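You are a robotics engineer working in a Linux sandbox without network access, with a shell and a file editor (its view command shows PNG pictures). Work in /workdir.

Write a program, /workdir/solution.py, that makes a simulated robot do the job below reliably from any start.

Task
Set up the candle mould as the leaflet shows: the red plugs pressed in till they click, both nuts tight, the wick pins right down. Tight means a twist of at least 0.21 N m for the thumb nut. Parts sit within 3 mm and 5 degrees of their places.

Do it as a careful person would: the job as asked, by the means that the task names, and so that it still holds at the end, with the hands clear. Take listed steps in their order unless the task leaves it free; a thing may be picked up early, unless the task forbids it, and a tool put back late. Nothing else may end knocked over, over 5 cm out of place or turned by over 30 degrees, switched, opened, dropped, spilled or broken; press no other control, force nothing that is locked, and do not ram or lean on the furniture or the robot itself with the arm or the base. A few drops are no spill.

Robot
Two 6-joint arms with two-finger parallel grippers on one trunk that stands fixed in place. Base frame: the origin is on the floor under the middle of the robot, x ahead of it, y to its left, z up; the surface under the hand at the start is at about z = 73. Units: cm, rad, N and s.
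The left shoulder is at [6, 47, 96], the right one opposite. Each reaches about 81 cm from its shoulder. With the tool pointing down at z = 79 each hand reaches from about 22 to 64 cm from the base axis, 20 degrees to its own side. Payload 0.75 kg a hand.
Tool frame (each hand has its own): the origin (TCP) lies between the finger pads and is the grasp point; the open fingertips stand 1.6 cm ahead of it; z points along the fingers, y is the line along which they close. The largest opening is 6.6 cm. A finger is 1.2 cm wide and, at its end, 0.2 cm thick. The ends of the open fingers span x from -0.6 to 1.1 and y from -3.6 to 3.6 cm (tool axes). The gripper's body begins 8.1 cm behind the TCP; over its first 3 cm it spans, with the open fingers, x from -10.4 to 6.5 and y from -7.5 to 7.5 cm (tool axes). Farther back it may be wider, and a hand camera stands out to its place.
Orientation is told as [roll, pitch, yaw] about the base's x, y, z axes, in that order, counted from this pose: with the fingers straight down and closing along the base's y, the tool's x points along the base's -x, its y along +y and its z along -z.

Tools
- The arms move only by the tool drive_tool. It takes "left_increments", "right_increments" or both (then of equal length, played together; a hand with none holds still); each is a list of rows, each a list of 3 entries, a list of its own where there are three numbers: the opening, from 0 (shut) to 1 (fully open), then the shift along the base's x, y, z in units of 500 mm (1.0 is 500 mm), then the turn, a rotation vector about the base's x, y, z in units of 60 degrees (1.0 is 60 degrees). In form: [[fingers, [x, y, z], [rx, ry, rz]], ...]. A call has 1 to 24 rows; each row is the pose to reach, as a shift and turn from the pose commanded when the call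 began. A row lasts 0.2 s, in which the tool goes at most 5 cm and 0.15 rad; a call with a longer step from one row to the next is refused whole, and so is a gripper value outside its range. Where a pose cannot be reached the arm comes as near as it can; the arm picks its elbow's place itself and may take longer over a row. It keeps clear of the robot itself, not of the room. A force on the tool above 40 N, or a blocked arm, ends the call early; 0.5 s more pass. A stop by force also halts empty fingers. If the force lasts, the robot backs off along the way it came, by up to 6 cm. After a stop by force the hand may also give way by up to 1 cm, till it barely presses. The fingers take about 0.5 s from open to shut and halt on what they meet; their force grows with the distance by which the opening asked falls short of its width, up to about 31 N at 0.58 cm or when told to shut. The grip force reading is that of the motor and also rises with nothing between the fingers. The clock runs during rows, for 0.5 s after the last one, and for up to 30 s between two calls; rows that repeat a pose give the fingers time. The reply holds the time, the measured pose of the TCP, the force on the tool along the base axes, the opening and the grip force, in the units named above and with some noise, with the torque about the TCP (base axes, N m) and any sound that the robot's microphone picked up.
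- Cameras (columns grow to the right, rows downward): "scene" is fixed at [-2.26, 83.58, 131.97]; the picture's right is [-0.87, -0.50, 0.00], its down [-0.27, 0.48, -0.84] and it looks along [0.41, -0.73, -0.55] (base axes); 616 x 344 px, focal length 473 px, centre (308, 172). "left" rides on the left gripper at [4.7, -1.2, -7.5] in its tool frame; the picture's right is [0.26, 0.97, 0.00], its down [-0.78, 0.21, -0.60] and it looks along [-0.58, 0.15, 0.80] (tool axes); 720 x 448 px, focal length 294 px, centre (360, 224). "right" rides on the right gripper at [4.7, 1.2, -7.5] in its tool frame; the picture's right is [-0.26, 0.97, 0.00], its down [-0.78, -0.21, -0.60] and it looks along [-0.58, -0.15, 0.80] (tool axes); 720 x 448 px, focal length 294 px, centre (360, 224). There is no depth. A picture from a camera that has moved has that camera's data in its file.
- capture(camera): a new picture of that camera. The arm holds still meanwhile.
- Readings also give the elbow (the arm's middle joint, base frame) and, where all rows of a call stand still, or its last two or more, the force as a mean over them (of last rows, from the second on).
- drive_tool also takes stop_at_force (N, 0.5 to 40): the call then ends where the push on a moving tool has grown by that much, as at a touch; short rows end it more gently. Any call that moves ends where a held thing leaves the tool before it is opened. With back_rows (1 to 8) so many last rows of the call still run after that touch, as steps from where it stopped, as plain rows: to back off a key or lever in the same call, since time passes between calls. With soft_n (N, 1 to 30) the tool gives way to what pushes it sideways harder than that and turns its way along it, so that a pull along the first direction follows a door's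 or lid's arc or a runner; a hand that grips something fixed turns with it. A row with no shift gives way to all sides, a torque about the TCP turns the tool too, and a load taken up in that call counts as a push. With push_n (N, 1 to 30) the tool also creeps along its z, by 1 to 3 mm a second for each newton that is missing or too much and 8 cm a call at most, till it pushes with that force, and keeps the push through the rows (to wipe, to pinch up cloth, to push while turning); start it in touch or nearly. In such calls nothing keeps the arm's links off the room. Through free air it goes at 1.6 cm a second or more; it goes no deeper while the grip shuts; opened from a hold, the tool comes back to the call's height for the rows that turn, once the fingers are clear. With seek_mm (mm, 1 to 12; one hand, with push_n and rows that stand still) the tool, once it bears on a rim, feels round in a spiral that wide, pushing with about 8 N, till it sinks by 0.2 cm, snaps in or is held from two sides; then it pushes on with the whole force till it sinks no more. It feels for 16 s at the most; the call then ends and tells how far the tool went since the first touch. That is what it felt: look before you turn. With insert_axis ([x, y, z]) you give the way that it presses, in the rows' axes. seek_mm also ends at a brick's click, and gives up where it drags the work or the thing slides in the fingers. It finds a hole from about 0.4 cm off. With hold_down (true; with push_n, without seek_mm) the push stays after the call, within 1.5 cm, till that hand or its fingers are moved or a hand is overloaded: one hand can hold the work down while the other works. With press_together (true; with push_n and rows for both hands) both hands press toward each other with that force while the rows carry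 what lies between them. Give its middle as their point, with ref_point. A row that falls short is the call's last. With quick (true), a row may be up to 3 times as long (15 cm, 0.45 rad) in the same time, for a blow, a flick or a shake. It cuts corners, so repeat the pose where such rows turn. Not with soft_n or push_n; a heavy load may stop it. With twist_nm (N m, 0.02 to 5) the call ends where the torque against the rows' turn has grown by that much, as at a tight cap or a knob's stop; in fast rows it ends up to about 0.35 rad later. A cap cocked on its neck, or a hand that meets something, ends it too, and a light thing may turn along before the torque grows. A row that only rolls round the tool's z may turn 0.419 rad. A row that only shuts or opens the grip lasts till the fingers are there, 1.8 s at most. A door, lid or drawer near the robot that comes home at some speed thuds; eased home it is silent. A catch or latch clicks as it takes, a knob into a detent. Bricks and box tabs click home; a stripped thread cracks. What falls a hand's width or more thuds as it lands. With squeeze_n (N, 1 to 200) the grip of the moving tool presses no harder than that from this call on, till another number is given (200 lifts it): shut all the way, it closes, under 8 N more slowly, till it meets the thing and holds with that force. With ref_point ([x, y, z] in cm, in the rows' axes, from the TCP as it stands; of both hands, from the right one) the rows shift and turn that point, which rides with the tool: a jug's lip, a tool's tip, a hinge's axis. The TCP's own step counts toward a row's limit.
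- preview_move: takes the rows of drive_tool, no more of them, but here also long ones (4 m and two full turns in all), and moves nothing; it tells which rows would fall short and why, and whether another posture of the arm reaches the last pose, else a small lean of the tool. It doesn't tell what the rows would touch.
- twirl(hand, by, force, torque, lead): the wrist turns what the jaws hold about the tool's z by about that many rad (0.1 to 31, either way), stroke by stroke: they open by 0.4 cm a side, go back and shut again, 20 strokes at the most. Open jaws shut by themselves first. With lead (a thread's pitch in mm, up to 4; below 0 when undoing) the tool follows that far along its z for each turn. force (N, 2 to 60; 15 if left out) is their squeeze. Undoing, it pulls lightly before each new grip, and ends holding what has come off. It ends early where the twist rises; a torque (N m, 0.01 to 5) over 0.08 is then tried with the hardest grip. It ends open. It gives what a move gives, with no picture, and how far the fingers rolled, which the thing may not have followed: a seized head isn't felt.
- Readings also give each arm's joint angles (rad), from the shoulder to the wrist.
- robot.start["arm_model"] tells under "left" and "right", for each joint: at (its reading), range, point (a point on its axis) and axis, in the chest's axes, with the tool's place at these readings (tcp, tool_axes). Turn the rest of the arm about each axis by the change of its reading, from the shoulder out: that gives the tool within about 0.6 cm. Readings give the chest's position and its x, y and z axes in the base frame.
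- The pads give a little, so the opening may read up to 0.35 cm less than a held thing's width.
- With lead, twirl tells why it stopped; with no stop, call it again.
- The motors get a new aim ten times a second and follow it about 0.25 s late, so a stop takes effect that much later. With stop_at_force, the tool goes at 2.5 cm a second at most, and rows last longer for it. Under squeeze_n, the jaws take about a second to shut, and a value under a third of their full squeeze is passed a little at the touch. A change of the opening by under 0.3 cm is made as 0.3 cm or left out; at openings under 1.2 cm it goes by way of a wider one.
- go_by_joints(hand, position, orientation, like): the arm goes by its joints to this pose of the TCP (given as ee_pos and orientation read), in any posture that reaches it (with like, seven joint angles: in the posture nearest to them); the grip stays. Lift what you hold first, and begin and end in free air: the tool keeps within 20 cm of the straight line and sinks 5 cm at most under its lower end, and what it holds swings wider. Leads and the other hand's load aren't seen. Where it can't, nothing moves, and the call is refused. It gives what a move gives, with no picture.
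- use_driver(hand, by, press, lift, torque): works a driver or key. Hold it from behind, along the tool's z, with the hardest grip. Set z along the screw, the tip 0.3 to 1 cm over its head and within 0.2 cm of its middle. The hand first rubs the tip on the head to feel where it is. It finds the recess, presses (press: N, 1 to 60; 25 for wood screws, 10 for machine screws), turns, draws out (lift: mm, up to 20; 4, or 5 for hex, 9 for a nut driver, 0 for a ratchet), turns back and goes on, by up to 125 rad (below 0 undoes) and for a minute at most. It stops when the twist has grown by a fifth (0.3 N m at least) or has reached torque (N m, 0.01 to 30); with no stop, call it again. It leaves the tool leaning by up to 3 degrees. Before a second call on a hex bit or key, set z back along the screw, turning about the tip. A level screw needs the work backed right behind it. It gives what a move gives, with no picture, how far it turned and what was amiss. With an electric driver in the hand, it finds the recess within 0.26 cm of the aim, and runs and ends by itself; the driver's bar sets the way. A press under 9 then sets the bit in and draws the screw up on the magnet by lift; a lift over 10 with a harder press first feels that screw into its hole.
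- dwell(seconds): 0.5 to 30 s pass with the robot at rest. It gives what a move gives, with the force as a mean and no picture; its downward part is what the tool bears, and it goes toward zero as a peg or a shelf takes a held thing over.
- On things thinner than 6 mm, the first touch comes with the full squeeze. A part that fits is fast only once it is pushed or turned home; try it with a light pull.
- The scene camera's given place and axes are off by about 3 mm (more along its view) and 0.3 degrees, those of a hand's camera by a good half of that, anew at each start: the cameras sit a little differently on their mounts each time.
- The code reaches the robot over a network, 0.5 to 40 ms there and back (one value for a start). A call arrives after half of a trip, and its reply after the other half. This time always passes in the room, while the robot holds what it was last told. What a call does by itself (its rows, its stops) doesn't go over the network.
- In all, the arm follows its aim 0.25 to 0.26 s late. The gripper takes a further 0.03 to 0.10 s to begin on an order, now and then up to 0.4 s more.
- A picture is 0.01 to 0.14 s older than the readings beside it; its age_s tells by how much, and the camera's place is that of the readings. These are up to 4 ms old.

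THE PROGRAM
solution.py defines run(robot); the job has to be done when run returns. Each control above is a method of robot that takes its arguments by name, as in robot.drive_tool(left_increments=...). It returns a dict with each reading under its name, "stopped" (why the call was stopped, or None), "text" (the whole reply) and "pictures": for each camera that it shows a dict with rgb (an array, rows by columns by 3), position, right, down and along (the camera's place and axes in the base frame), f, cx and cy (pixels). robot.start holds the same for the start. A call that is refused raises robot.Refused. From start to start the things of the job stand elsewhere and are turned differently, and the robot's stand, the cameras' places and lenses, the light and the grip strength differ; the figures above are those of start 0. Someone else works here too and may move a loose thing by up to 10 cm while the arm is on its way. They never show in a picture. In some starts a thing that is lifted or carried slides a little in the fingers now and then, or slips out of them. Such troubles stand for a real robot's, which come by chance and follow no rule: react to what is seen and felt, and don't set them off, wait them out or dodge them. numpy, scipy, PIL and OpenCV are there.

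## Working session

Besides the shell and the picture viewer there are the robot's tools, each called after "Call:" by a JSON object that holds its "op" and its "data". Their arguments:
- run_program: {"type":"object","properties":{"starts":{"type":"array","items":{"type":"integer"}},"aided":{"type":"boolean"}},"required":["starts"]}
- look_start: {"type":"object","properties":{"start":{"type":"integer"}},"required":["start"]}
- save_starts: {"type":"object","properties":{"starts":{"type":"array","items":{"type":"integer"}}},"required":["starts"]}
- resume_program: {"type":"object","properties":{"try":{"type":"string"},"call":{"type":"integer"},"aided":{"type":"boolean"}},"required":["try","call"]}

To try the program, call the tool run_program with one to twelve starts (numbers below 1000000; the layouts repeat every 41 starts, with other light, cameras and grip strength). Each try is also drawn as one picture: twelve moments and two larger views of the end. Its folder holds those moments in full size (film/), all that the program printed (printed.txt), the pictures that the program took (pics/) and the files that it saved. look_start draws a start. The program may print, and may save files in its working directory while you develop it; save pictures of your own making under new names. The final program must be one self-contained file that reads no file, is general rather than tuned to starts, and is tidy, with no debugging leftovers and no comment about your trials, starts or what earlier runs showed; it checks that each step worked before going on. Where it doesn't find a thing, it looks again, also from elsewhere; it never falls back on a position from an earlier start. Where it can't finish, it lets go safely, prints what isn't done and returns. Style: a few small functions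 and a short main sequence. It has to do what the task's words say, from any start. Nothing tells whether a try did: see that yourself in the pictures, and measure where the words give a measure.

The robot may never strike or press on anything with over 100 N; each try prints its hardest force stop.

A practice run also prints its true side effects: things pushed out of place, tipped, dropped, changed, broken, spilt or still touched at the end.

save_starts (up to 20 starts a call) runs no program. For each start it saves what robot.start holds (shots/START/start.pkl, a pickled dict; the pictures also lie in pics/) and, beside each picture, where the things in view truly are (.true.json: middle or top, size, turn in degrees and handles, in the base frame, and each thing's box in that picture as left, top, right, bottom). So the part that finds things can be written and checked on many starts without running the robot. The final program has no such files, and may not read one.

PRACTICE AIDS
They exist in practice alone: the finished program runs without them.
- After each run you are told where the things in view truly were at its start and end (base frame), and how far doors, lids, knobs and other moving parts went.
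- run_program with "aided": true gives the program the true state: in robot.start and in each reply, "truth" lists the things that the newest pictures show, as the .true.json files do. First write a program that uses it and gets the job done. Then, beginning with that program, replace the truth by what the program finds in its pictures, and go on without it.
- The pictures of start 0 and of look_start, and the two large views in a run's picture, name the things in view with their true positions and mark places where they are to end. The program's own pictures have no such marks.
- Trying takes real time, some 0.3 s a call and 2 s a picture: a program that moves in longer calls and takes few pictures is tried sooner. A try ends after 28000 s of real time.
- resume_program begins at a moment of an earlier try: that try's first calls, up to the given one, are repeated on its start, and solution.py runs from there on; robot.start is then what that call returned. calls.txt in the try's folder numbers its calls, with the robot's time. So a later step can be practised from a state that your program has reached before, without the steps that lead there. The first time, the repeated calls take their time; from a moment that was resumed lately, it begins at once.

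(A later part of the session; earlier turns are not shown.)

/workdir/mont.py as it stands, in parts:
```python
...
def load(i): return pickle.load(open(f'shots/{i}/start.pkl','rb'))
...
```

View /workdir/v/a016.png

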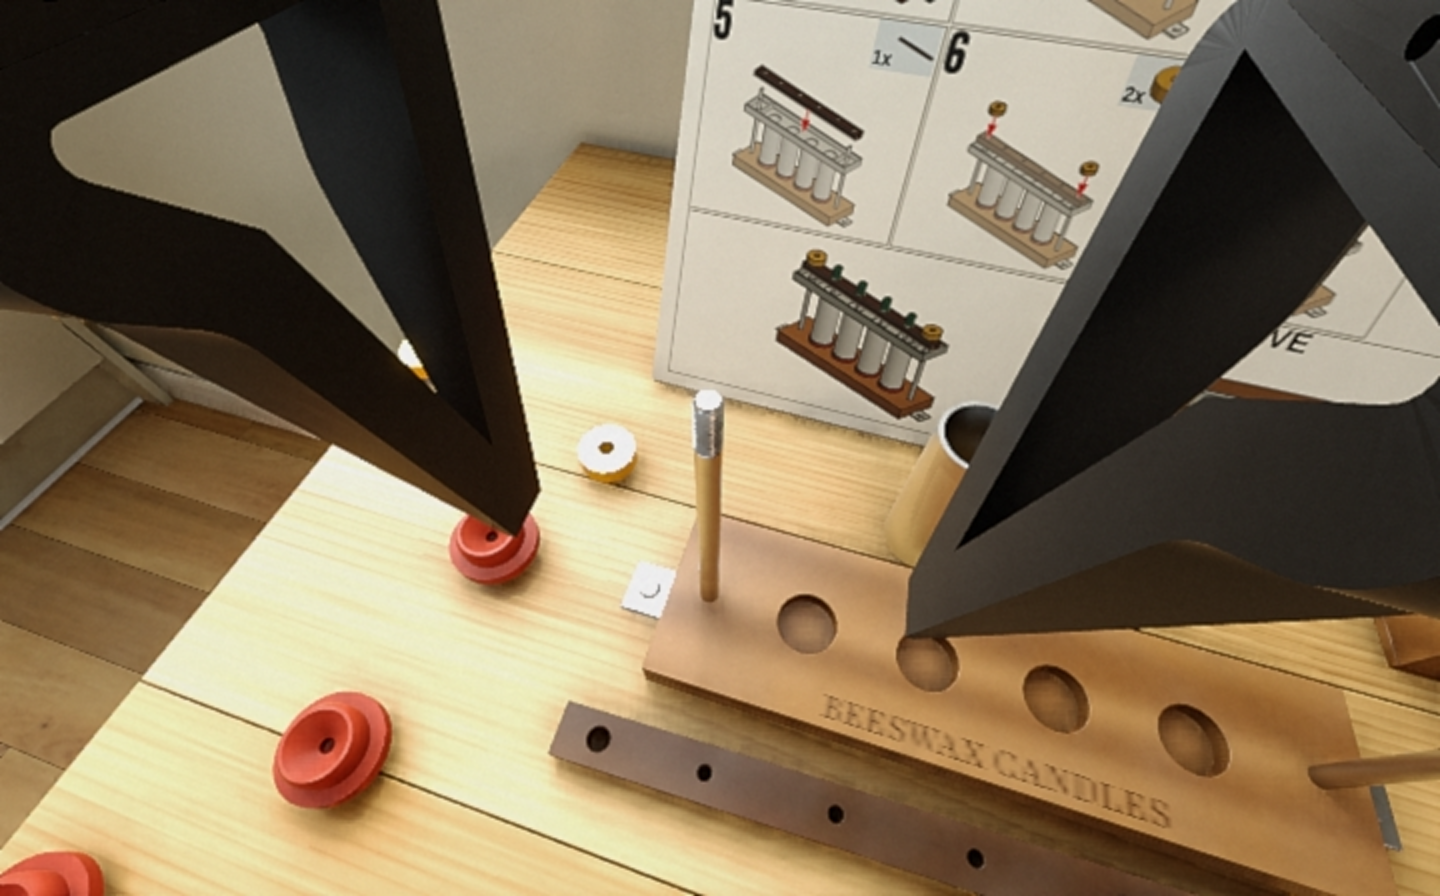

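View /workdir/v/a018.png

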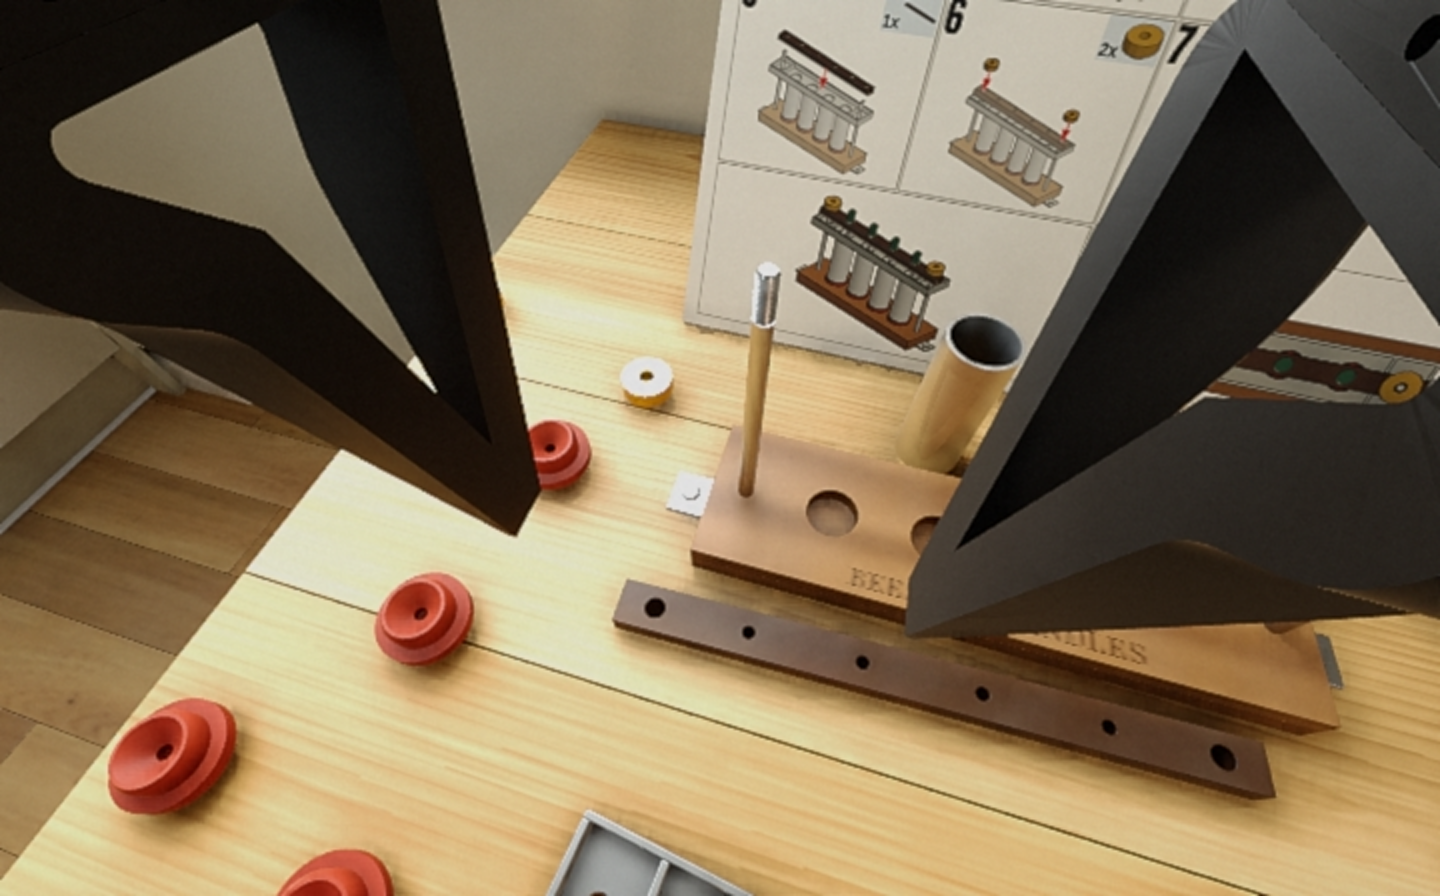

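View /workdir/runs/005_start0/film.png

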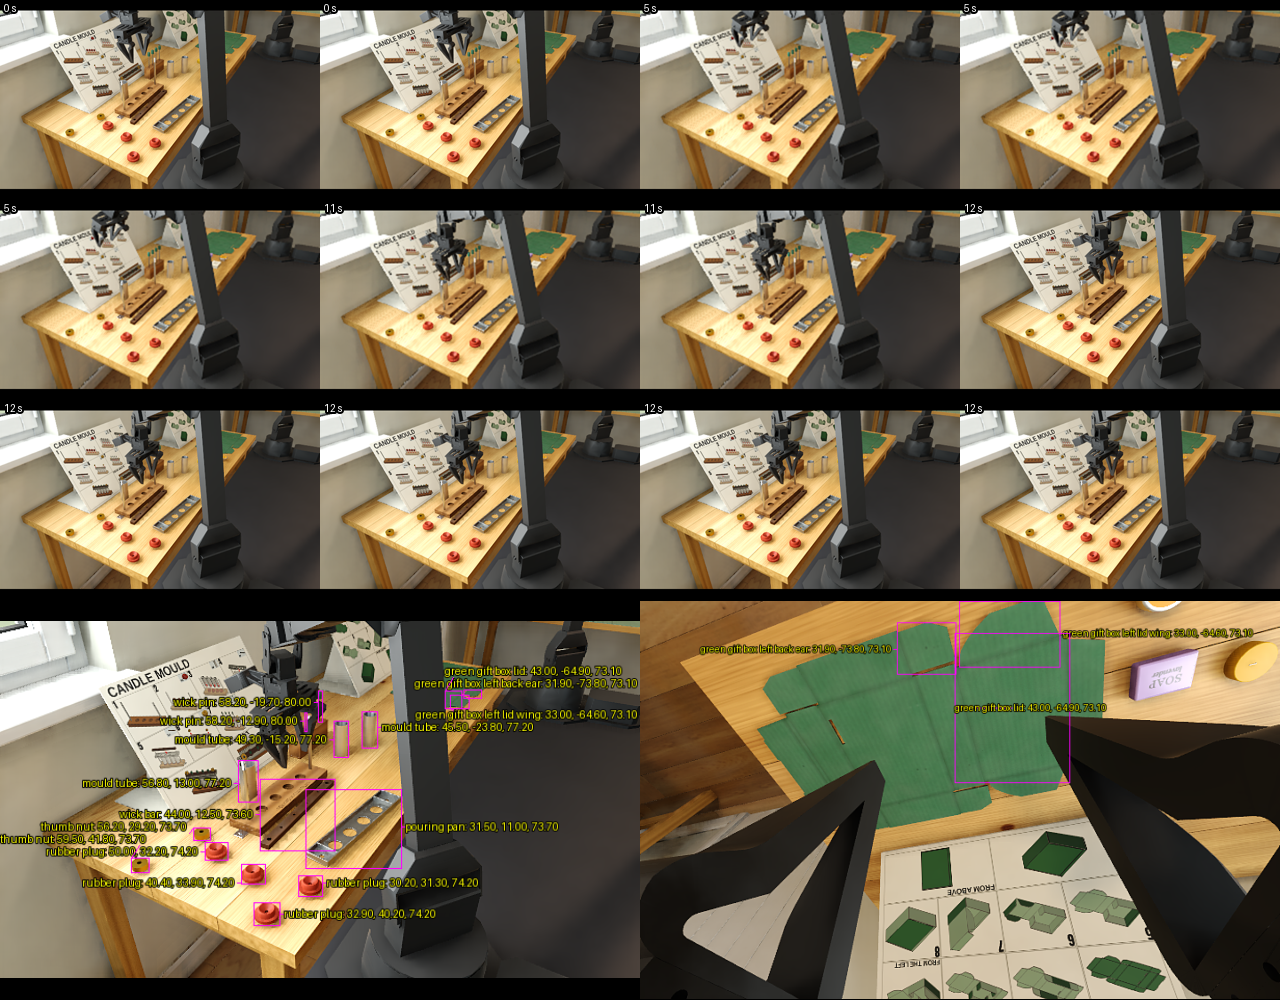

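```bash
cd /workdir; mkdir -p dev; cat > dev/kin.py <<'E'
import numpy as np, pickle
from scipy.spatial.transform import Rotation as Rot
s=pickle.load(open('/workdir/shots/0/start.pkl','rb'))
m=s['arm_model']['left']
def fk(m,q):
    T=np.eye(4); pts=[]
    for a,p,q0,qq in zip(m['axis'],m['point'],m['at'],q):
        a=np.array(a);p=np.array(p)
        pts.append(T[:3,:3]@p+T[:3,3])
        if np.linalg.norm(a)<.5: continue
        R=Rot.from_rotvec(a/np.linalg.norm(a)*(qq-q0)).as_matrix()
        A=np.eye(4);A[:3,:3]=R;A[:3,3]=p-R@p;T=T@A
    return T[:3,:3]@np.array(m['tcp'])+T[:3,3],T[:3,:3]@np.array(m['tool_axes']).T,pts
if __name__=='__main__':
  np.set_printoptions(precision=3,suppress=True)
  for i in (0,1,2):
    s=pickle.load(open(f'/workdir/shots/{i}/start.pkl','rb'))
    for h in ('left','right'):
        p,R,pts=fk(s['arm_model'][h],np.zeros(7)); print(h,p,R.ravel(),np.array(pts).ravel())
  for i in range(43):
    s=pickle.load(open(f'/workdir/shots/{i}/start.pkl','rb'))
    o=[]
    for h in ('left','right'):
        R=Rot.from_euler('xyz',s[h+'_orientation']).as_matrix()@np.diag([-1,1,-1]);c=s['pictures'][h]
        o+=[R.T@(c['position']-s[h+'_ee_pos']),R.T@c['along'],R.T@c['right'],c['f'],c['cx'],c['cy']]
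    if i<8: print(i,*o,c['rgb'].shape)
E
python3 dev/kin.py
python3 -c "
import cv2
a=cv2.imread('shots/3/pics/000_scene.png')[0:150,160:420]
b=cv2.imread('shots/8/pics/000_scene.png')[0:150,160:420]
import numpy as np
cv2.imwrite('v/b.png',cv2.resize(np.vstack([a,b]),None,fx=4,fy=4,interpolation=cv2.INTER_CUBIC))
"
```

```text
left [11.952 47.004 79.96 ] [ 1.     0.001 -0.001 -0.001  1.    -0.     0.001  0.     1.   ] [ 6.    47.    -4.81   6.    47.     0.     6.    47.     0.    11.957
 46.996 29.997 11.958 47.006 49.996 11.958 47.004 59.995 11.96  47.003
 70.468]
right [ 11.933 -47.004  79.984] [ 1.    -0.001 -0.001  0.001  1.    -0.     0.001  0.     1.   ] [  6.    -47.     -4.81    6.    -47.      0.      6.    -47.      0.
  11.948 -47.001  30.002  11.95  -47.002  50.01   11.942 -46.994  60.006
  11.946 -46.999  70.48 ]
left [11.944 47.001 79.979] [ 1.     0.001 -0.001 -0.001  1.    -0.     0.001 -0.     1.   ] [ 6.    47.    -4.81   6.    47.     0.     6.    47.     0.    11.955
 46.995 29.998 11.956 46.996 49.994 11.952 47.002 60.003 11.956 46.999
 70.476]
right [ 11.944 -47.001  79.965] [ 1.    -0.001 -0.001  0.001  1.     0.     0.001 -0.     1.   ] [  6.    -47.     -4.8     6.    -47.     -0.      6.    -47.     -0.
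  11.959 -47.004  29.998  11.957 -47.003  50.001  11.96  -47.     59.992
  11.958 -46.993  70.463]
left [11.945 46.999 79.982] [ 1.     0.001 -0.001 -0.001  1.     0.     0.001 -0.     1.   ] [ 6.    47.    -4.81   6.    47.     0.     6.    47.     0.    11.954
 46.995 30.002 11.954 47.004 50.001 11.955 46.999 60.007 11.959 46.997
 70.49 ]
right [ 11.942 -47.     79.978] [ 1.    -0.001 -0.001  0.001  1.    -0.     0.001  0.     1.   ] [  6.    -47.     -4.8     6.    -47.     -0.      6.    -47.     -0.
  11.953 -47.004  30.004  11.96  -47.001  50.     11.954 -46.998  60.005
  11.955 -46.997  70.487]
0 [ 4.659 -1.21  -7.428] [-0.576  0.152  0.803] [0.257 0.966 0.002] 293.7 360.0 224.0 [ 4.604  1.148 -7.578] [-0.576 -0.153  0.803] [-0.256  0.967  0.001] 293.7 360.0 224.0 (448, 720, 3)
1 [ 4.765 -1.216 -7.461] [-0.576  0.154  0.803] [ 0.258  0.966 -0.001] 293.7 360.0 224.0 [ 4.592  1.321 -7.599] [-0.576 -0.151  0.803] [-0.255  0.967 -0.001] 293.7 360.0 224.0 (448, 720, 3)
2 [ 4.758 -1.253 -7.433] [-0.578  0.153  0.802] [ 0.254  0.967 -0.002] 293.7 360.0 224.0 [ 4.781  1.404 -7.531] [-0.576 -0.152  0.803] [-0.256  0.967 -0.   ] 293.7 360.0 224.0 (448, 720, 3)
3 [ 4.752 -1.236 -7.438] [-0.578  0.152  0.802] [0.256 0.967 0.001] 293.7 360.0 224.0 [ 4.664  1.392 -7.554] [-0.578 -0.153  0.802] [-0.256  0.966 -0.   ] 293.7 360.0 224.0 (448, 720, 3)
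4 [ 4.675 -1.256 -7.453] [-0.576  0.152  0.804] [0.255 0.967 0.001] 293.7 360.0 224.0 [ 4.74   1.145 -7.575] [-0.576 -0.153  0.803] [-0.257  0.966  0.001] 293.7 360.0 224.0 (448, 720, 3)
5 [ 4.668 -1.23  -7.407] [-0.576  0.152  0.803] [0.256 0.967 0.   ] 293.7 360.0 224.0 [ 4.682  1.11  -7.563] [-0.577 -0.153  0.803] [-0.254  0.967  0.002] 293.7 360.0 224.0 (448, 720, 3)
6 [ 4.746 -1.282 -7.477] [-0.577  0.153  0.803] [0.257 0.966 0.001] 293.7 360.0 224.0 [ 4.759  1.388 -7.564] [-0.576 -0.153  0.803] [-0.255  0.967  0.001] 293.7 360.0 224.0 (448, 720, 3)
7 [ 4.77  -1.241 -7.427] [-0.576  0.153  0.803] [ 0.255  0.967 -0.002] 293.7 360.0 224.0 [ 4.667  1.41  -7.587] [-0.575 -0.152  0.804] [-0.257  0.966 -0.   ] 293.7 360.0 224.0 (448, 720, 3)
```

View /workdir/v/b.png

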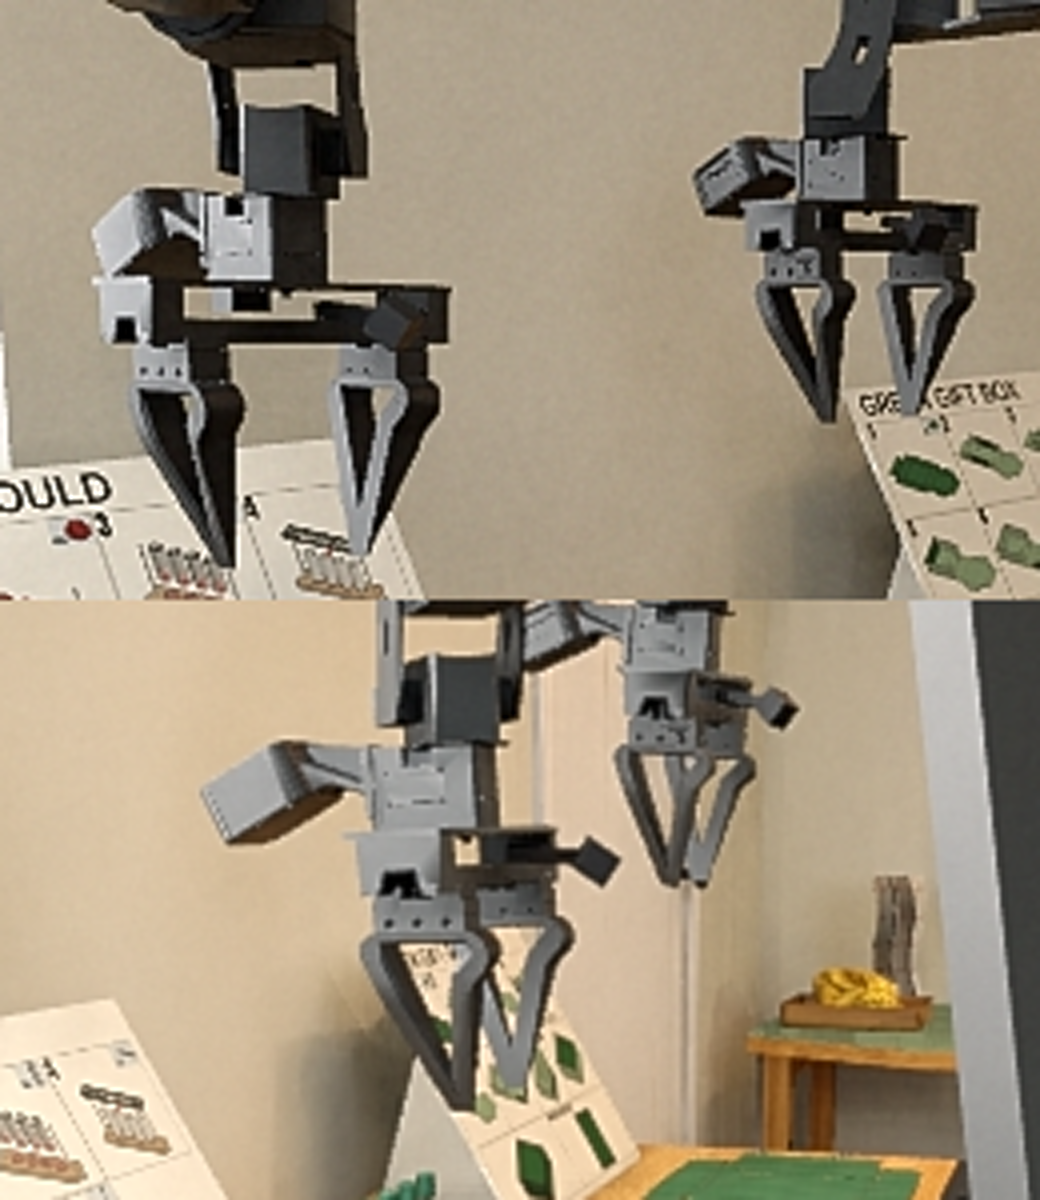

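```bash
cd /workdir; cat > dev/lib0.py <<'E'
import numpy as np, pickle
from scipy.spatial.transform import Rotation as Rot
np.set_printoptions(precision=3,suppress=True,linewidth=200)
R0=np.diag([-1.,1,-1])
def ori(yaw,tilt,roll=0): return Rot.from_euler('xyz',np.radians([roll,-tilt,yaw])).as_matrix()@R0
def pose(r,h): return np.array(r[h+'_ee_pos']), Rot.from_euler('xyz',r[h+'_orientation']).as_matrix()@R0
SH={'left':np.array([6,47,96.]),'right':np.array([6,-47,96.])}
def reach(h,p,R): return np.linalg.norm(np.array(p)-20*R[:,2]-SH[h])
class B:
    def __init__(s,robot):
        s.robot=robot; s.r=robot.start; s.log=[]; s.g={'left':1,'right':1}; s.truth=robot.start.get('truth')
    def rows(s,h,rows,**k):
        s.r=s.robot.drive_tool(**{h+'_increments':[[float(g),[float(x)/50 for x in d],[float(x)/(np.pi/3) for x in w]] for g,d,w in rows]},**k)
        s.g[h]=rows[-1][0]
        return s.r
    def go(s,h,p,R,g=None,v=3.5,**k):
        g=s.g[h] if g is None else g
        p0,Rn=pose(s.r,h)
        d=np.array(p)-p0; w=Rot.from_matrix(R@Rn.T).as_rotvec()
        n=min(22,int(max(np.linalg.norm(d)/v,np.linalg.norm(w)/0.12))+1)
        rows=[[g,d*j/n,w*j/n] for j in range(1,n+1)]
        r=s.rows(h,rows+[rows[-1]],**k)
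        if r['stopped'] or 'reach' in r['text']: print('!!',h,p,r['stopped'],[l for l in r['text'].split('\n') if 'reach' in l])
        return r
    def cap(s,c,tag=''):
        r=s.robot.capture(camera=c)
        s.truth=r.get('truth')
        s.log.append(dict(cam=c,tag=tag,pic=r['pictures'][c],truth=r.get('truth'),r={k:v for k,v in s.r.items() if k not in('pictures','truth','text')}))
        return r['pictures'][c]
    def save(s): pickle.dump(s.log,open('log.pkl','wb'))
E
cat > solution.py <<'E'
import sys; sys.path.insert(0,'/workdir/dev')
from lib0 import *
def run(robot):
    b=B(robot)
    h='left'
    b.go(h,[42,15,95],ori(-30,25))
    p0,R0_=pose(b.r,h)
    cmd=np.zeros(3)
    def rep(tag):
        p,R=pose(b.r,h); print(tag,'cmd',cmd,'meas',p-p0,'rot',np.degrees(Rot.from_matrix(R@R0_.T).as_rotvec()),'F',b.r[h+'_contact_force'],b.r[h+'_joint angles'],b.r['time_s'])
    for ax in range(3):
        for d in [.2]*6+[-.2]*12+[.2]*6:
            e=np.eye(3)[ax]*d; cmd+=e
            b.rows(h,[[1,e,[0,0,0]]]); rep('step')
    print(robot.dwell(seconds=3)['text'])
    for k in range(8):
        e=np.random.default_rng(k).normal(size=3)*.15; cmd+=e
        u=np.array([1,-.3,1.])
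        rows=[[1,e+u*a*(-1)**j,[0,0,0]] for j,a in enumerate([.8,.7,.6,.5,.4,.3,.2,.1,0])]
        b.rows(h,rows); rep('dith')
    b.go('left',[32,12,100],ori(0,0))
    b.go('right',[32,-25,105],ori(0,0))
    b.go('right',[32,-12,100],ori(90,45)); b.cap('right','grip')
    for yaw in (-45,-90,-135):
        b.go('left',[32,12,100],ori(yaw,0)); b.cap('right','grip')
    b.go('left',[32,12,100],ori(0,0),g=0);b.rows('left',[[0,[0,0,0],[0,0,0]]]); b.cap('right','grip'); b.cap('left','shut')
    print(b.r['text'])
    b.save()
E
```

```text
(no output)
```

Call:
{"op": "run_program", "data": {"starts": [5]}}

```text
start 5: the program ran to its end; ended at 97 s after 96 calls; force stops 0; side effects: none; picture: runs/006_start5/film.png
truly, at the start (base frame, cm): pouring pan middle [34.1, 0.0, 73.7], turned -91.0 degrees; wick bar middle [40.2, 0.0, 73.6], turned -90.0 degrees; mould tube middle [39.6, -29.7, 77.2], turned 164.0 degrees; wick pin middle [58.2, -19.5, 80.0], turned -90.0 degrees; mould tube middle [43.1, -23.3, 77.2], turned -105.0 degrees; wick pin middle [58.2, -22.9, 80.0], turned -90.0 degrees; mould tube middle [44.7, -3.2, 77.2], turned -14.0 degrees; wick pin middle [58.2, -26.3, 80.0], turned -90.0 degrees; mould tube middle [56.2, -9.1, 77.2], turned -79.0 degrees; wick pin middle [58.2, -29.7, 80.0], turned -90.0 degrees; rubber plug middle [32.7, 28.5, 74.2], turned -3.0 degrees; rubber plug middle [32.4, 19.3, 74.2], turned -73.0 degrees; rubber plug middle [43.5, 27.4, 74.2], turned 127.0 degrees; rubber plug middle [42.7, 19.0, 74.2], turned 178.0 degrees; thumb nut middle [56.4, 24.4, 73.7], turned 29.0 degrees; thumb nut middle [56.7, 3.3, 73.7], turned -117.0 degrees
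truly, at the end (base frame, cm): pouring pan middle [34.1, 0.0, 73.7], turned -91.0 degrees; wick bar middle [40.2, 0.0, 73.6], turned -90.0 degrees; mould tube middle [39.6, -29.7, 77.2], turned 164.0 degrees; wick pin middle [58.2, -19.5, 80.0], turned -90.0 degrees; mould tube middle [43.1, -23.3, 77.2], turned -105.0 degrees; wick pin middle [58.2, -22.9, 80.0], turned -90.0 degrees; mould tube middle [44.7, -3.2, 77.2], turned -14.0 degrees; wick pin middle [58.2, -26.3, 80.0], turned -90.0 degrees; mould tube middle [56.2, -9.1, 77.2], turned -79.0 degrees; wick pin middle [58.2, -29.7, 80.0], turned -90.0 degrees; rubber plug middle [32.7, 28.5, 74.2], turned -3.0 degrees; rubber plug middle [32.4, 19.3, 74.2], turned -73.0 degrees; rubber plug middle [43.5, 27.4, 74.2], turned 127.0 degrees; rubber plug middle [42.7, 19.0, 74.2], turned 178.0 degrees; thumb nut middle [56.4, 24.4, 73.7], turned 29.0 degrees; thumb nut middle [56.7, 3.3, 73.7], turned -117.0 degrees
ientation: [-0.014, 0.014, 0.003]
right_contact_force: [-0.6, -0.1, 0.3]
right_mean force: [-0.02, 0.07, -0.06]
right_ft_torque: [0.0, -0.02, -0.02]
right_grip_width: 6.59
right_finger_force: 0.0
right_joint angles: [0.901, 0.262, 0.0, 1.396, 0.003, 1.506, 0.895]
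right_elbow: [14.4, -36.39, 123.41]
chest position: [-0.01, 0.0, 96.01]
chest axes: [[1.0, 0.0, 0.0], [0.0, 1.0, 0.0], [0.0, 0.0, 1.0]]
dith cmd [ 0.019 -0.02   0.096] meas [-0.07  0.21 -0.72] rot [ 0.835  0.512 -0.187] F [0.6, -0.7, 0.0] [0.766, 0.213, 0.0, 1.74, -0.126, 0.782, 0.309] 60.9
dith cmd [0.071 0.103 0.146] meas [-0.1   0.27 -0.77] rot [ 0.906  0.734 -0.441] F [0.2, -0.9, -0.2] [0.764, 0.213, 0.0, 1.742, -0.122, 0.782, 0.302] 63.2
dith cmd [0.099 0.025 0.084] meas [ 0.03  0.31 -0.68] rot [ 0.79   0.537 -0.325] F [0.9, -0.6, 0.1] [0.763, 0.213, 0.0, 1.74, -0.124, 0.78, 0.302] 65.6
dith cmd [ 0.405 -0.358  0.146] meas [ 0.4  -0.04 -0.29] rot [ 0.499  0.242 -0.2  ] F [-1.0, -0.2, -1.3] [0.763, 0.22, 0.0, 1.717, -0.124, 0.789, 0.304] 67.9
dith cmd [ 0.307 -0.385  0.396] meas [ 0.42 -0.04 -0.2 ] rot [ 0.646  0.29  -0.152] F [1.3, 0.4, 0.0] [0.763, 0.22, 0.0, 1.714, -0.124, 0.796, 0.304] 70.2
dith cmd [ 0.187 -0.583  0.359] meas [ 0.29 -0.2  -0.3 ] rot [ 0.704  0.389 -0.153] F [1.1, 0.5, 0.8] [0.768, 0.223, 0.0, 1.712, -0.127, 0.796, 0.312] 72.6
dith cmd [ 0.345 -0.317 -0.024] meas [ 0.23 -0.2  -0.55] rot [ 0.557  0.34  -0.487] F [0.5, -0.3, 0.7] [0.768, 0.223, 0.0, 1.723, -0.124, 0.784, 0.305] 74.9
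dith cmd [ 0.345 -0.272 -0.065] meas [ 0.24 -0.1  -0.66] rot [ 0.602  0.315 -0.348] F [0.6, 0.2, -0.8] [0.766, 0.223, 0.0, 1.726, -0.124, 0.78, 0.304] 77.3
time_s: 96.5
left_ee_pos: [32.24, 12.27, 99.96]
left_orientation: [0.04, 0.012, 0.0]
left_contact_force: [-1.9, 1.8, -1.4]
left_mean force: [-1.47, 2.36, -0.89]
left_ft_torque: [-0.03, -0.03, -0.01]
left_grip_width: 0.0
left_finger_force: 23.5
left_joint angles: [0.93, 0.297, 0.0, 1.377, -0.014, 1.508, 0.93]
left_elbow: [14.57, 35.39, 122.99]
right_ee_pos: [31.71, -12.3, 100.0]
right_orientation: [0.03, -0.789, 1.566]
right_contact_force: [-1.2, -1.2, -0.6]
right_mean force: [-0.57, -0.21, 0.07]
right_ft_torque: [-0.01, -0.02, -0.01]
right_grip_width: 6.59
right_finger_force: 0.1
right_joint angles: [0.663, -0.005, 0.0, 1.986, 0.874, 0.846, -1.414]
right_elbow: [10.59, -43.4, 126.0]
left joints allow a turn about the tool's z of: [3.84, -2.094]
chest position: [-0.01, 0.0, 96.01]
chest axes: [[1.0, 0.0, 0.0], [0.0, 1.0, 0.0], [0.0, 0.0, 1.0]]
```

```bash
cd /workdir; grep ^step runs/006_start5/printed.txt | cut -c1-150 | awk 'NR<=24 || NR>48'; ls runs/006_start5; python3 -c "
import pickle,cv2,numpy as np
L=pickle.load(open('runs/006_start5/log.pkl','rb'))
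ims=[l['pic']['rgb'][::-1,::-1,::-1] for l in L]
cv2.imwrite('v/b.png',np.vstack([np.hstack(ims[k:k+2]) for k in (0,2,4)]))
"
```

```text
step cmd [0.2 0.  0. ] meas [ 0.03  0.01 -0.19] rot [ 0.221  0.072 -0.042] F [-1.8, -0.1, 0.9] [0.766, 0.208, 0.0, 1.735, -0.126, 0.78, 0.312] 2.7
step cmd [0.4 0.  0. ] meas [ 0.07  0.1  -0.44] rot [ 0.499  0.242 -0.2  ] F [-1.9, 1.4, -0.6] [0.764, 0.211, 0.0, 1.735, -0.124, 0.78, 0.307] 3.5
step cmd [0.6 0.  0. ] meas [ 0.22  0.14 -0.52] rot [ 0.556  0.341 -0.257] F [-2.0, 1.8, -0.4] [0.761, 0.216, 0.0, 1.731, -0.124, 0.78, 0.304] 4.2
step cmd [0.8 0.  0. ] meas [ 0.42  0.16 -0.45] rot [ 0.556  0.341 -0.257] F [-2.3, 1.3, -1.5] [0.757, 0.22, 0.0, 1.724, -0.12, 0.784, 0.298] 4.9
step cmd [1. 0. 0.] meas [ 0.62  0.21 -0.51] rot [ 0.556  0.341 -0.257] F [-2.2, 1.4, -0.7] [0.754, 0.223, 0.0, 1.721, -0.119, 0.784, 0.291] 5.7
step cmd [1.2 0.  0. ] meas [ 0.86  0.15 -0.47] rot [ 0.544  0.216 -0.233] F [-1.9, 1.8, -0.7] [0.75, 0.229, 0.0, 1.712, -0.117, 0.785, 0.288] 6.4
step cmd [1. 0. 0.] meas [ 0.89  0.18 -0.46] rot [ 0.601  0.315 -0.234] F [-2.0, 0.5, -0.4] [0.75, 0.229, 0.0, 1.712, -0.117, 0.785, 0.286] 7.2
step cmd [0.8 0.  0. ] meas [ 0.9   0.18 -0.46] rot [ 0.663  0.214 -0.185] F [1.1, -0.6, 0.3] [0.75, 0.229, 0.0, 1.712, -0.117, 0.785, 0.286] 7.9
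step cmd [0.6 0.  0. ] meas [ 0.85  0.26 -0.56] rot [ 0.794  0.337 -0.105] F [1.3, -1.1, 0.7] [0.75, 0.229, 0.0, 1.714, -0.12, 0.785, 0.29] 8.6
step cmd [0.4 0.  0. ] meas [ 0.74  0.38 -0.78] rot [ 0.88   0.486 -0.106] F [1.9, -3.0, -0.1] [0.75, 0.229, 0.0, 1.721, -0.12, 0.785, 0.293] 9.4
step cmd [0.2 0.  0. ] meas [ 0.53  0.41 -0.97] rot [ 1.097  0.758 -0.084] F [3.3, -1.1, -0.1] [0.754, 0.229, 0.0, 1.728, -0.122, 0.784, 0.298] 10.1
step cmd [0. 0. 0.] meas [ 0.31  0.38 -1.  ] rot [1.141 0.733 0.055] F [1.7, -0.6, -0.6] [0.757, 0.223, 0.0, 1.735, -0.126, 0.782, 0.304] 10.8
step cmd [-0.2  0.   0. ] meas [ 0.1   0.38 -1.03] rot [1.141 0.733 0.055] F [3.1, -1.6, -0.1] [0.761, 0.22, 0.0, 1.742, -0.127, 0.78, 0.309] 11.6
step cmd [-0.4  0.   0. ] meas [-0.13  0.37 -0.97] rot [ 1.113  0.683 -0.002] F [2.2, -2.0, -0.2] [0.764, 0.215, 0.0, 1.747, -0.129, 0.78, 0.314] 12.3
step cmd [-0.6  0.   0. ] meas [-0.35  0.4  -0.96] rot [ 1.113  0.683 -0.002] F [3.1, -1.7, -0.5] [0.77, 0.209, 0.0, 1.754, -0.133, 0.778, 0.319] 13.0
step cmd [-0.8  0.   0. ] meas [-0.58  0.43 -0.97] rot [ 1.113  0.683 -0.002] F [2.4, -1.4, -0.4] [0.773, 0.204, 0.0, 1.761, -0.134, 0.777, 0.325] 13.
step cmd [-1.  0.  0.] meas [-0.78  0.41 -0.94] rot [ 1.113  0.683 -0.002] F [2.5, -2.5, -0.5] [0.777, 0.199, 0.0, 1.768, -0.138, 0.775, 0.33] 14.5
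step cmd [-1.2  0.   0. ] meas [-0.93  0.32 -0.94] rot [ 1.113  0.683 -0.002] F [1.8, -1.8, 0.0] [0.782, 0.197, 0.0, 1.77, -0.141, 0.775, 0.337] 15.2
step cmd [-1.  0.  0.] meas [-0.95  0.33 -0.94] rot [ 1.113  0.683 -0.002] F [2.0, -1.5, -0.4] [0.782, 0.197, 0.0, 1.772, -0.141, 0.775, 0.337] 16.0
step cmd [-0.8  0.   0. ] meas [-0.96  0.31 -0.93] rot [1.051 0.785 0.007] F [-1.0, 0.0, -0.9] [0.78, 0.197, 0.0, 1.772, -0.138, 0.775, 0.337] 16.7
step cmd [-0.6  0.   0. ] meas [-0.97  0.29 -0.92] rot [ 1.052  0.783 -0.165] F [-1.9, 0.3, -0.1] [0.78, 0.195, 0.0, 1.772, -0.136, 0.775, 0.332] 17.4
step cmd [-0.4  0.   0. ] meas [-0.79  0.21 -0.66] rot [ 0.79   0.537 -0.211] F [-2.2, -0.2, -0.5] [0.778, 0.195, 0.0, 1.765, -0.134, 0.775, 0.326] 18
step cmd [-0.2  0.   0. ] meas [-0.6   0.18 -0.46] rot [ 0.601  0.315 -0.234] F [-2.3, 1.6, -0.6] [0.775, 0.195, 0.0, 1.756, -0.131, 0.778, 0.323] 18.
step cmd [-0.  0.  0.] meas [-0.4   0.26 -0.5 ] rot [ 0.659  0.415 -0.234] F [-2.5, 1.4, -0.1] [0.77, 0.201, 0.0, 1.752, -0.129, 0.778, 0.316] 19.7
step cmd [-0.  -0.   0.2] meas [-0.1   0.01 -0.99] rot [ 0.962  0.834 -0.326] F [0.8, -1.3, -1.0] [0.77, 0.222, 0.0, 1.737, -0.126, 0.78, 0.311] 38.1
step cmd [-0.  -0.   0.4] meas [-0.2   0.08 -0.94] rot [ 1.167  0.981 -0.28 ] F [0.8, -0.9, -0.4] [0.77, 0.22, 0.0, 1.737, -0.126, 0.787, 0.309] 38.8
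step cmd [-0.  -0.   0.6] meas [-0.23  0.16 -0.86] rot [ 1.196  1.03  -0.28 ] F [0.7, -0.5, -2.0] [0.77, 0.216, 0.0, 1.737, -0.124, 0.792, 0.309] 39.5
step cmd [-0.  -0.   0.8] meas [-0.33  0.24 -0.73] rot [ 1.403  1.175 -0.349] F [0.2, -0.5, -0.9] [0.77, 0.215, 0.0, 1.737, -0.124, 0.799, 0.305] 40.3
step cmd [-0. -0.  1.] meas [-0.32  0.27 -0.55] rot [ 1.403  1.175 -0.349] F [0.7, -0.5, -1.0] [0.768, 0.209, 0.0, 1.735, -0.122, 0.805, 0.305] 41.0
step cmd [-0.  -0.   1.2] meas [-0.29  0.27 -0.33] rot [ 1.373  1.127 -0.234] F [0.3, -1.1, -1.5] [0.768, 0.209, 0.0, 1.728, -0.122, 0.812, 0.305] 41.
step cmd [-0. -0.  1.] meas [-0.24  0.22 -0.28] rot [ 1.196  1.03  -0.28 ] F [1.4, 0.2, -1.3] [0.768, 0.209, 0.0, 1.728, -0.122, 0.81, 0.305] 42.5
step cmd [-0.  -0.   0.8] meas [-0.18  0.13 -0.2 ] rot [ 1.036  0.858 -0.303] F [0.5, -0.6, -0.3] [0.768, 0.209, 0.0, 1.728, -0.122, 0.806, 0.305] 43.
step cmd [-0.  -0.   0.6] meas [-0.11  0.05 -0.15] rot [ 0.774  0.612 -0.349] F [0.1, -1.8, -0.6] [0.768, 0.209, 0.0, 1.728, -0.122, 0.798, 0.305] 44.
step cmd [-0.  -0.   0.4] meas [-0.07  0.01 -0.15] rot [ 0.569  0.466 -0.396] F [1.8, -0.8, 0.9] [0.768, 0.209, 0.0, 1.728, -0.122, 0.792, 0.305] 44.7
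step cmd [-0.  -0.   0.2] meas [-0.08  0.01 -0.3 ] rot [ 0.511  0.367 -0.396] F [1.0, -0.5, -0.1] [0.768, 0.209, 0.0, 1.733, -0.122, 0.785, 0.305] 45.
step cmd [-0. -0.  0.] meas [-0.01 -0.03 -0.28] rot [ 0.368  0.118 -0.51 ] F [0.3, -1.2, 0.6] [0.768, 0.209, 0.0, 1.735, -0.124, 0.78, 0.305] 46.2
step cmd [-0.  -0.  -0.2] meas [-0.05 -0.01 -0.4 ] rot [ 0.311  0.019 -0.51 ] F [1.1, -0.1, 0.6] [0.768, 0.209, 0.0, 1.74, -0.124, 0.775, 0.305] 46.9
step cmd [-0.  -0.  -0.4] meas [-0.04  0.01 -0.52] rot [ 0.164 -0.028 -0.558] F [-0.4, -0.1, 1.1] [0.768, 0.209, 0.0, 1.744, -0.124, 0.768, 0.305] 47.
step cmd [-0.  -0.  -0.6] meas [-0.05  0.01 -0.62] rot [ 0.135 -0.078 -0.672] F [0.6, -0.9, 1.0] [0.768, 0.209, 0.0, 1.749, -0.126, 0.759, 0.305] 48.4
step cmd [-0.  -0.  -0.8] meas [-0.03  0.01 -0.7 ] rot [ 0.078 -0.177 -0.615] F [0.4, 0.0, 0.5] [0.768, 0.209, 0.0, 1.752, -0.126, 0.756, 0.307] 49.1
step cmd [-0. -0. -1.] meas [-0.06  0.01 -0.87] rot [ 0.078 -0.177 -0.615] F [0.3, 0.3, 1.2] [0.768, 0.211, 0.0, 1.756, -0.127, 0.75, 0.307] 49.9
step cmd [-0.  -0.  -1.2] meas [-0.08  0.07 -1.07] rot [ 0.167 -0.229 -0.681] F [0.3, 0.6, 1.0] [0.768, 0.213, 0.0, 1.759, -0.127, 0.745, 0.307] 50.6
step cmd [-0. -0. -1.] meas [-0.09  0.07 -1.2 ] rot [ 0.282 -0.031 -0.681] F [-0.1, 0.2, 0.4] [0.768, 0.215, 0.0, 1.761, -0.127, 0.745, 0.307] 51.3
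step cmd [-0.  -0.  -0.8] meas [-0.14  0.16 -1.23] rot [ 0.516  0.165 -0.634] F [-1.4, 0.6, 0.5] [0.768, 0.215, 0.0, 1.761, -0.127, 0.75, 0.307] 52.1
step cmd [-0.  -0.  -0.6] meas [-0.21  0.21 -1.26] rot [ 0.648  0.287 -0.611] F [-0.5, 0.5, -0.8] [0.766, 0.215, 0.0, 1.759, -0.127, 0.756, 0.307] 52.
step cmd [-0.  -0.  -0.4] meas [-0.25  0.32 -1.27] rot [ 0.939  0.582 -0.565] F [-0.7, 0.3, -1.0] [0.766, 0.215, 0.0, 1.759, -0.127, 0.764, 0.307] 53.
step cmd [-0.  -0.  -0.2] meas [-0.28  0.36 -1.24] rot [ 1.145  0.727 -0.518] F [0.0, 0.7, -1.3] [0.766, 0.215, 0.0, 1.758, -0.127, 0.77, 0.307] 54.3
step cmd [-0. -0. -0.] meas [-0.32  0.38 -1.23] rot [ 1.231  0.876 -0.462] F [-0.8, 0.3, -0.8] [0.766, 0.215, 0.0, 1.756, -0.127, 0.773, 0.307] 55.0
calls.txt
film
film.png
log.pkl
pics
printed.txt
solution.py
```

View /workdir/v/b.png

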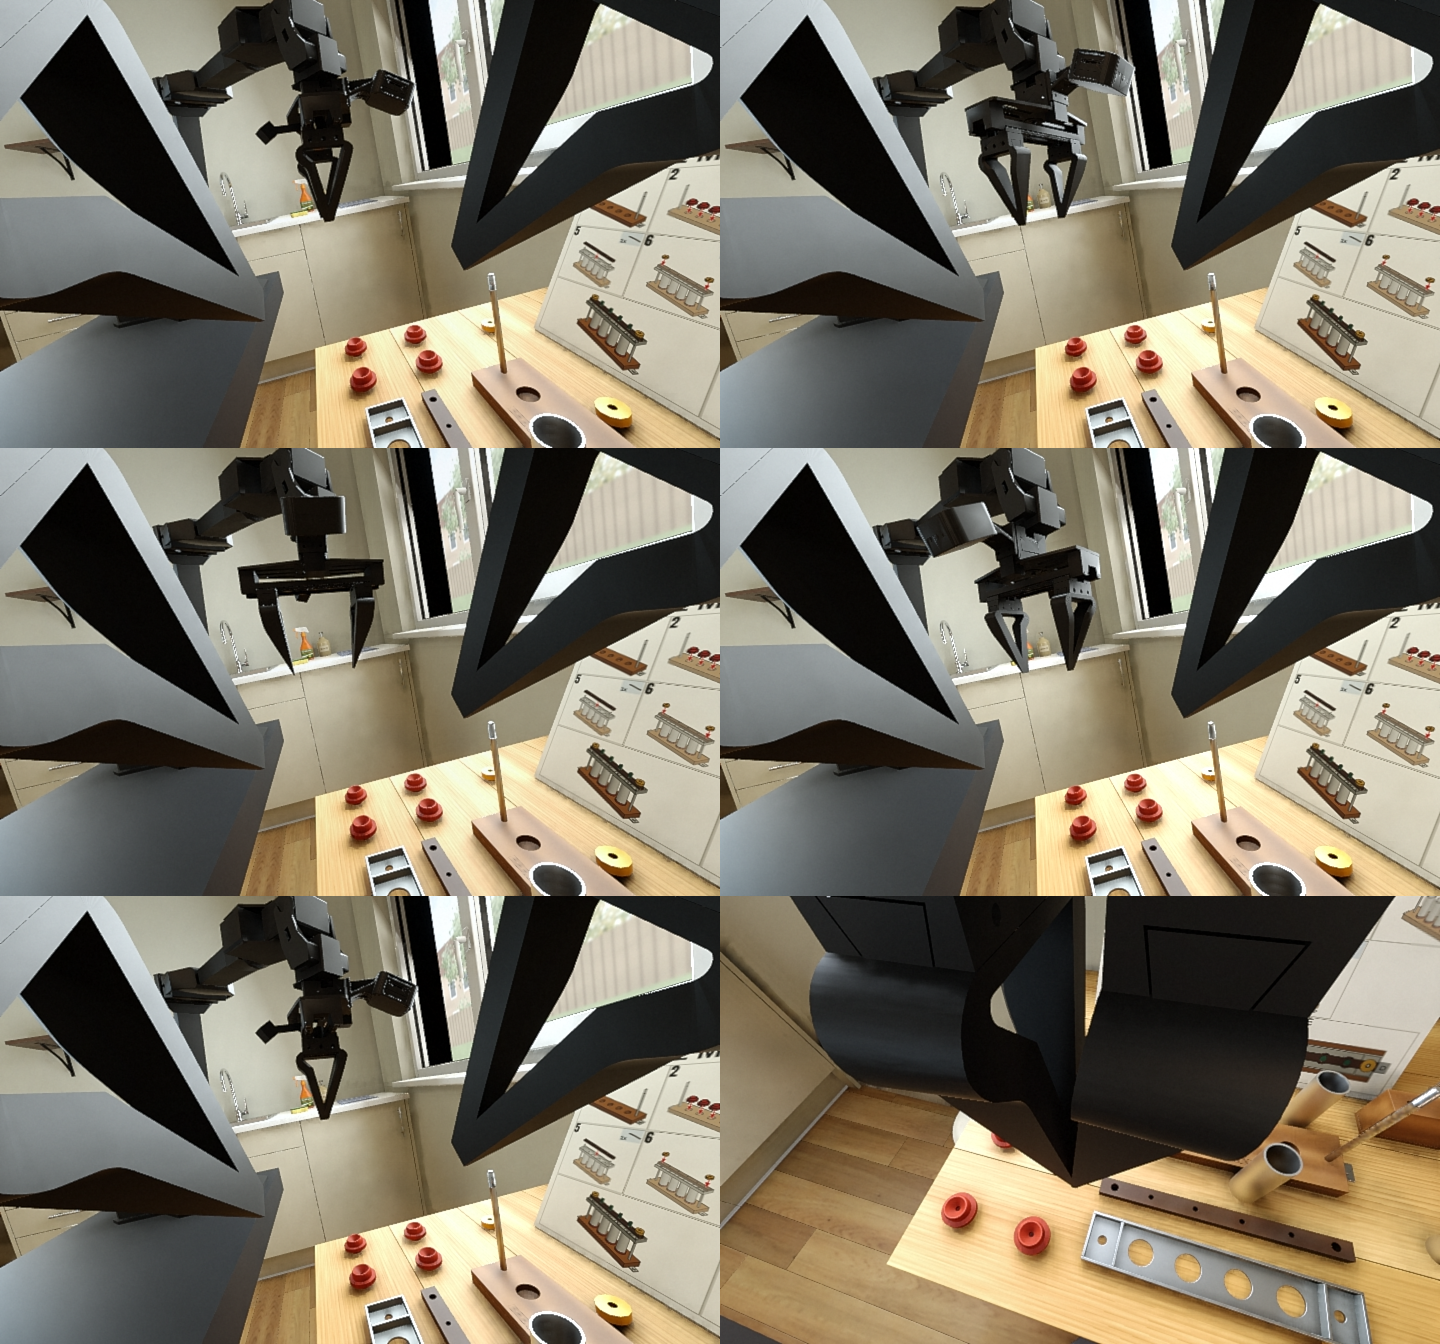

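```bash
cd /workdir; cat > solution.py <<'E'
import sys; sys.path.insert(0,'/workdir/dev')
from lib0 import *
def run(robot):
    b=B(robot)
    pins=[t['centre'] for t in robot.start['truth'] if t['name']=='wick pin']
    bx=pins[0][0]-7.2; by=max(p[1] for p in pins)+19.5
    b.go('right',[28,-35,105],ori(0,0))
    for h,s in (('left',1),('right',-1)):
        b.go(h,[30,20*s,103],ori(0,0))
        for x,y,z,yaw,tilt in [(-18,16,100,0,-15),(-18,8,98,0,-10),(-14,4,98,-20,0),(-12,8,93,-30,10),(-8,8,92,0,15),(-6,6,92,-30,25),(-6,2,93,-45,35),(-6,6,93,-70,35),(-4,14,94,-90,20),(-10,22,94,-90,0),(-18,18,94,-90,0),(-20,8,92,-90,0),(-20,8,86,-45,0),(-20,18,86,0,0),(-12,24,88,0,0),(-4,24,92,0,0),(-4,24,94,40,0),(-14,28,102,0,0)]:
            p=np.array([bx+x,by+y*s,z]); R=ori(yaw*s,tilt)
            if h=='right': p[2]=max(p[2],90)
            while reach(h,p,R)>58.5: p[:2]+=(SH[h]-p)[:2]*.01
            b.go(h,p,R); b.go(h,p,R); b.cap(h)
        b.go(h,[28,35*s,105],ori(0,0))
    b.save()
E
```

```text
(no output)
```

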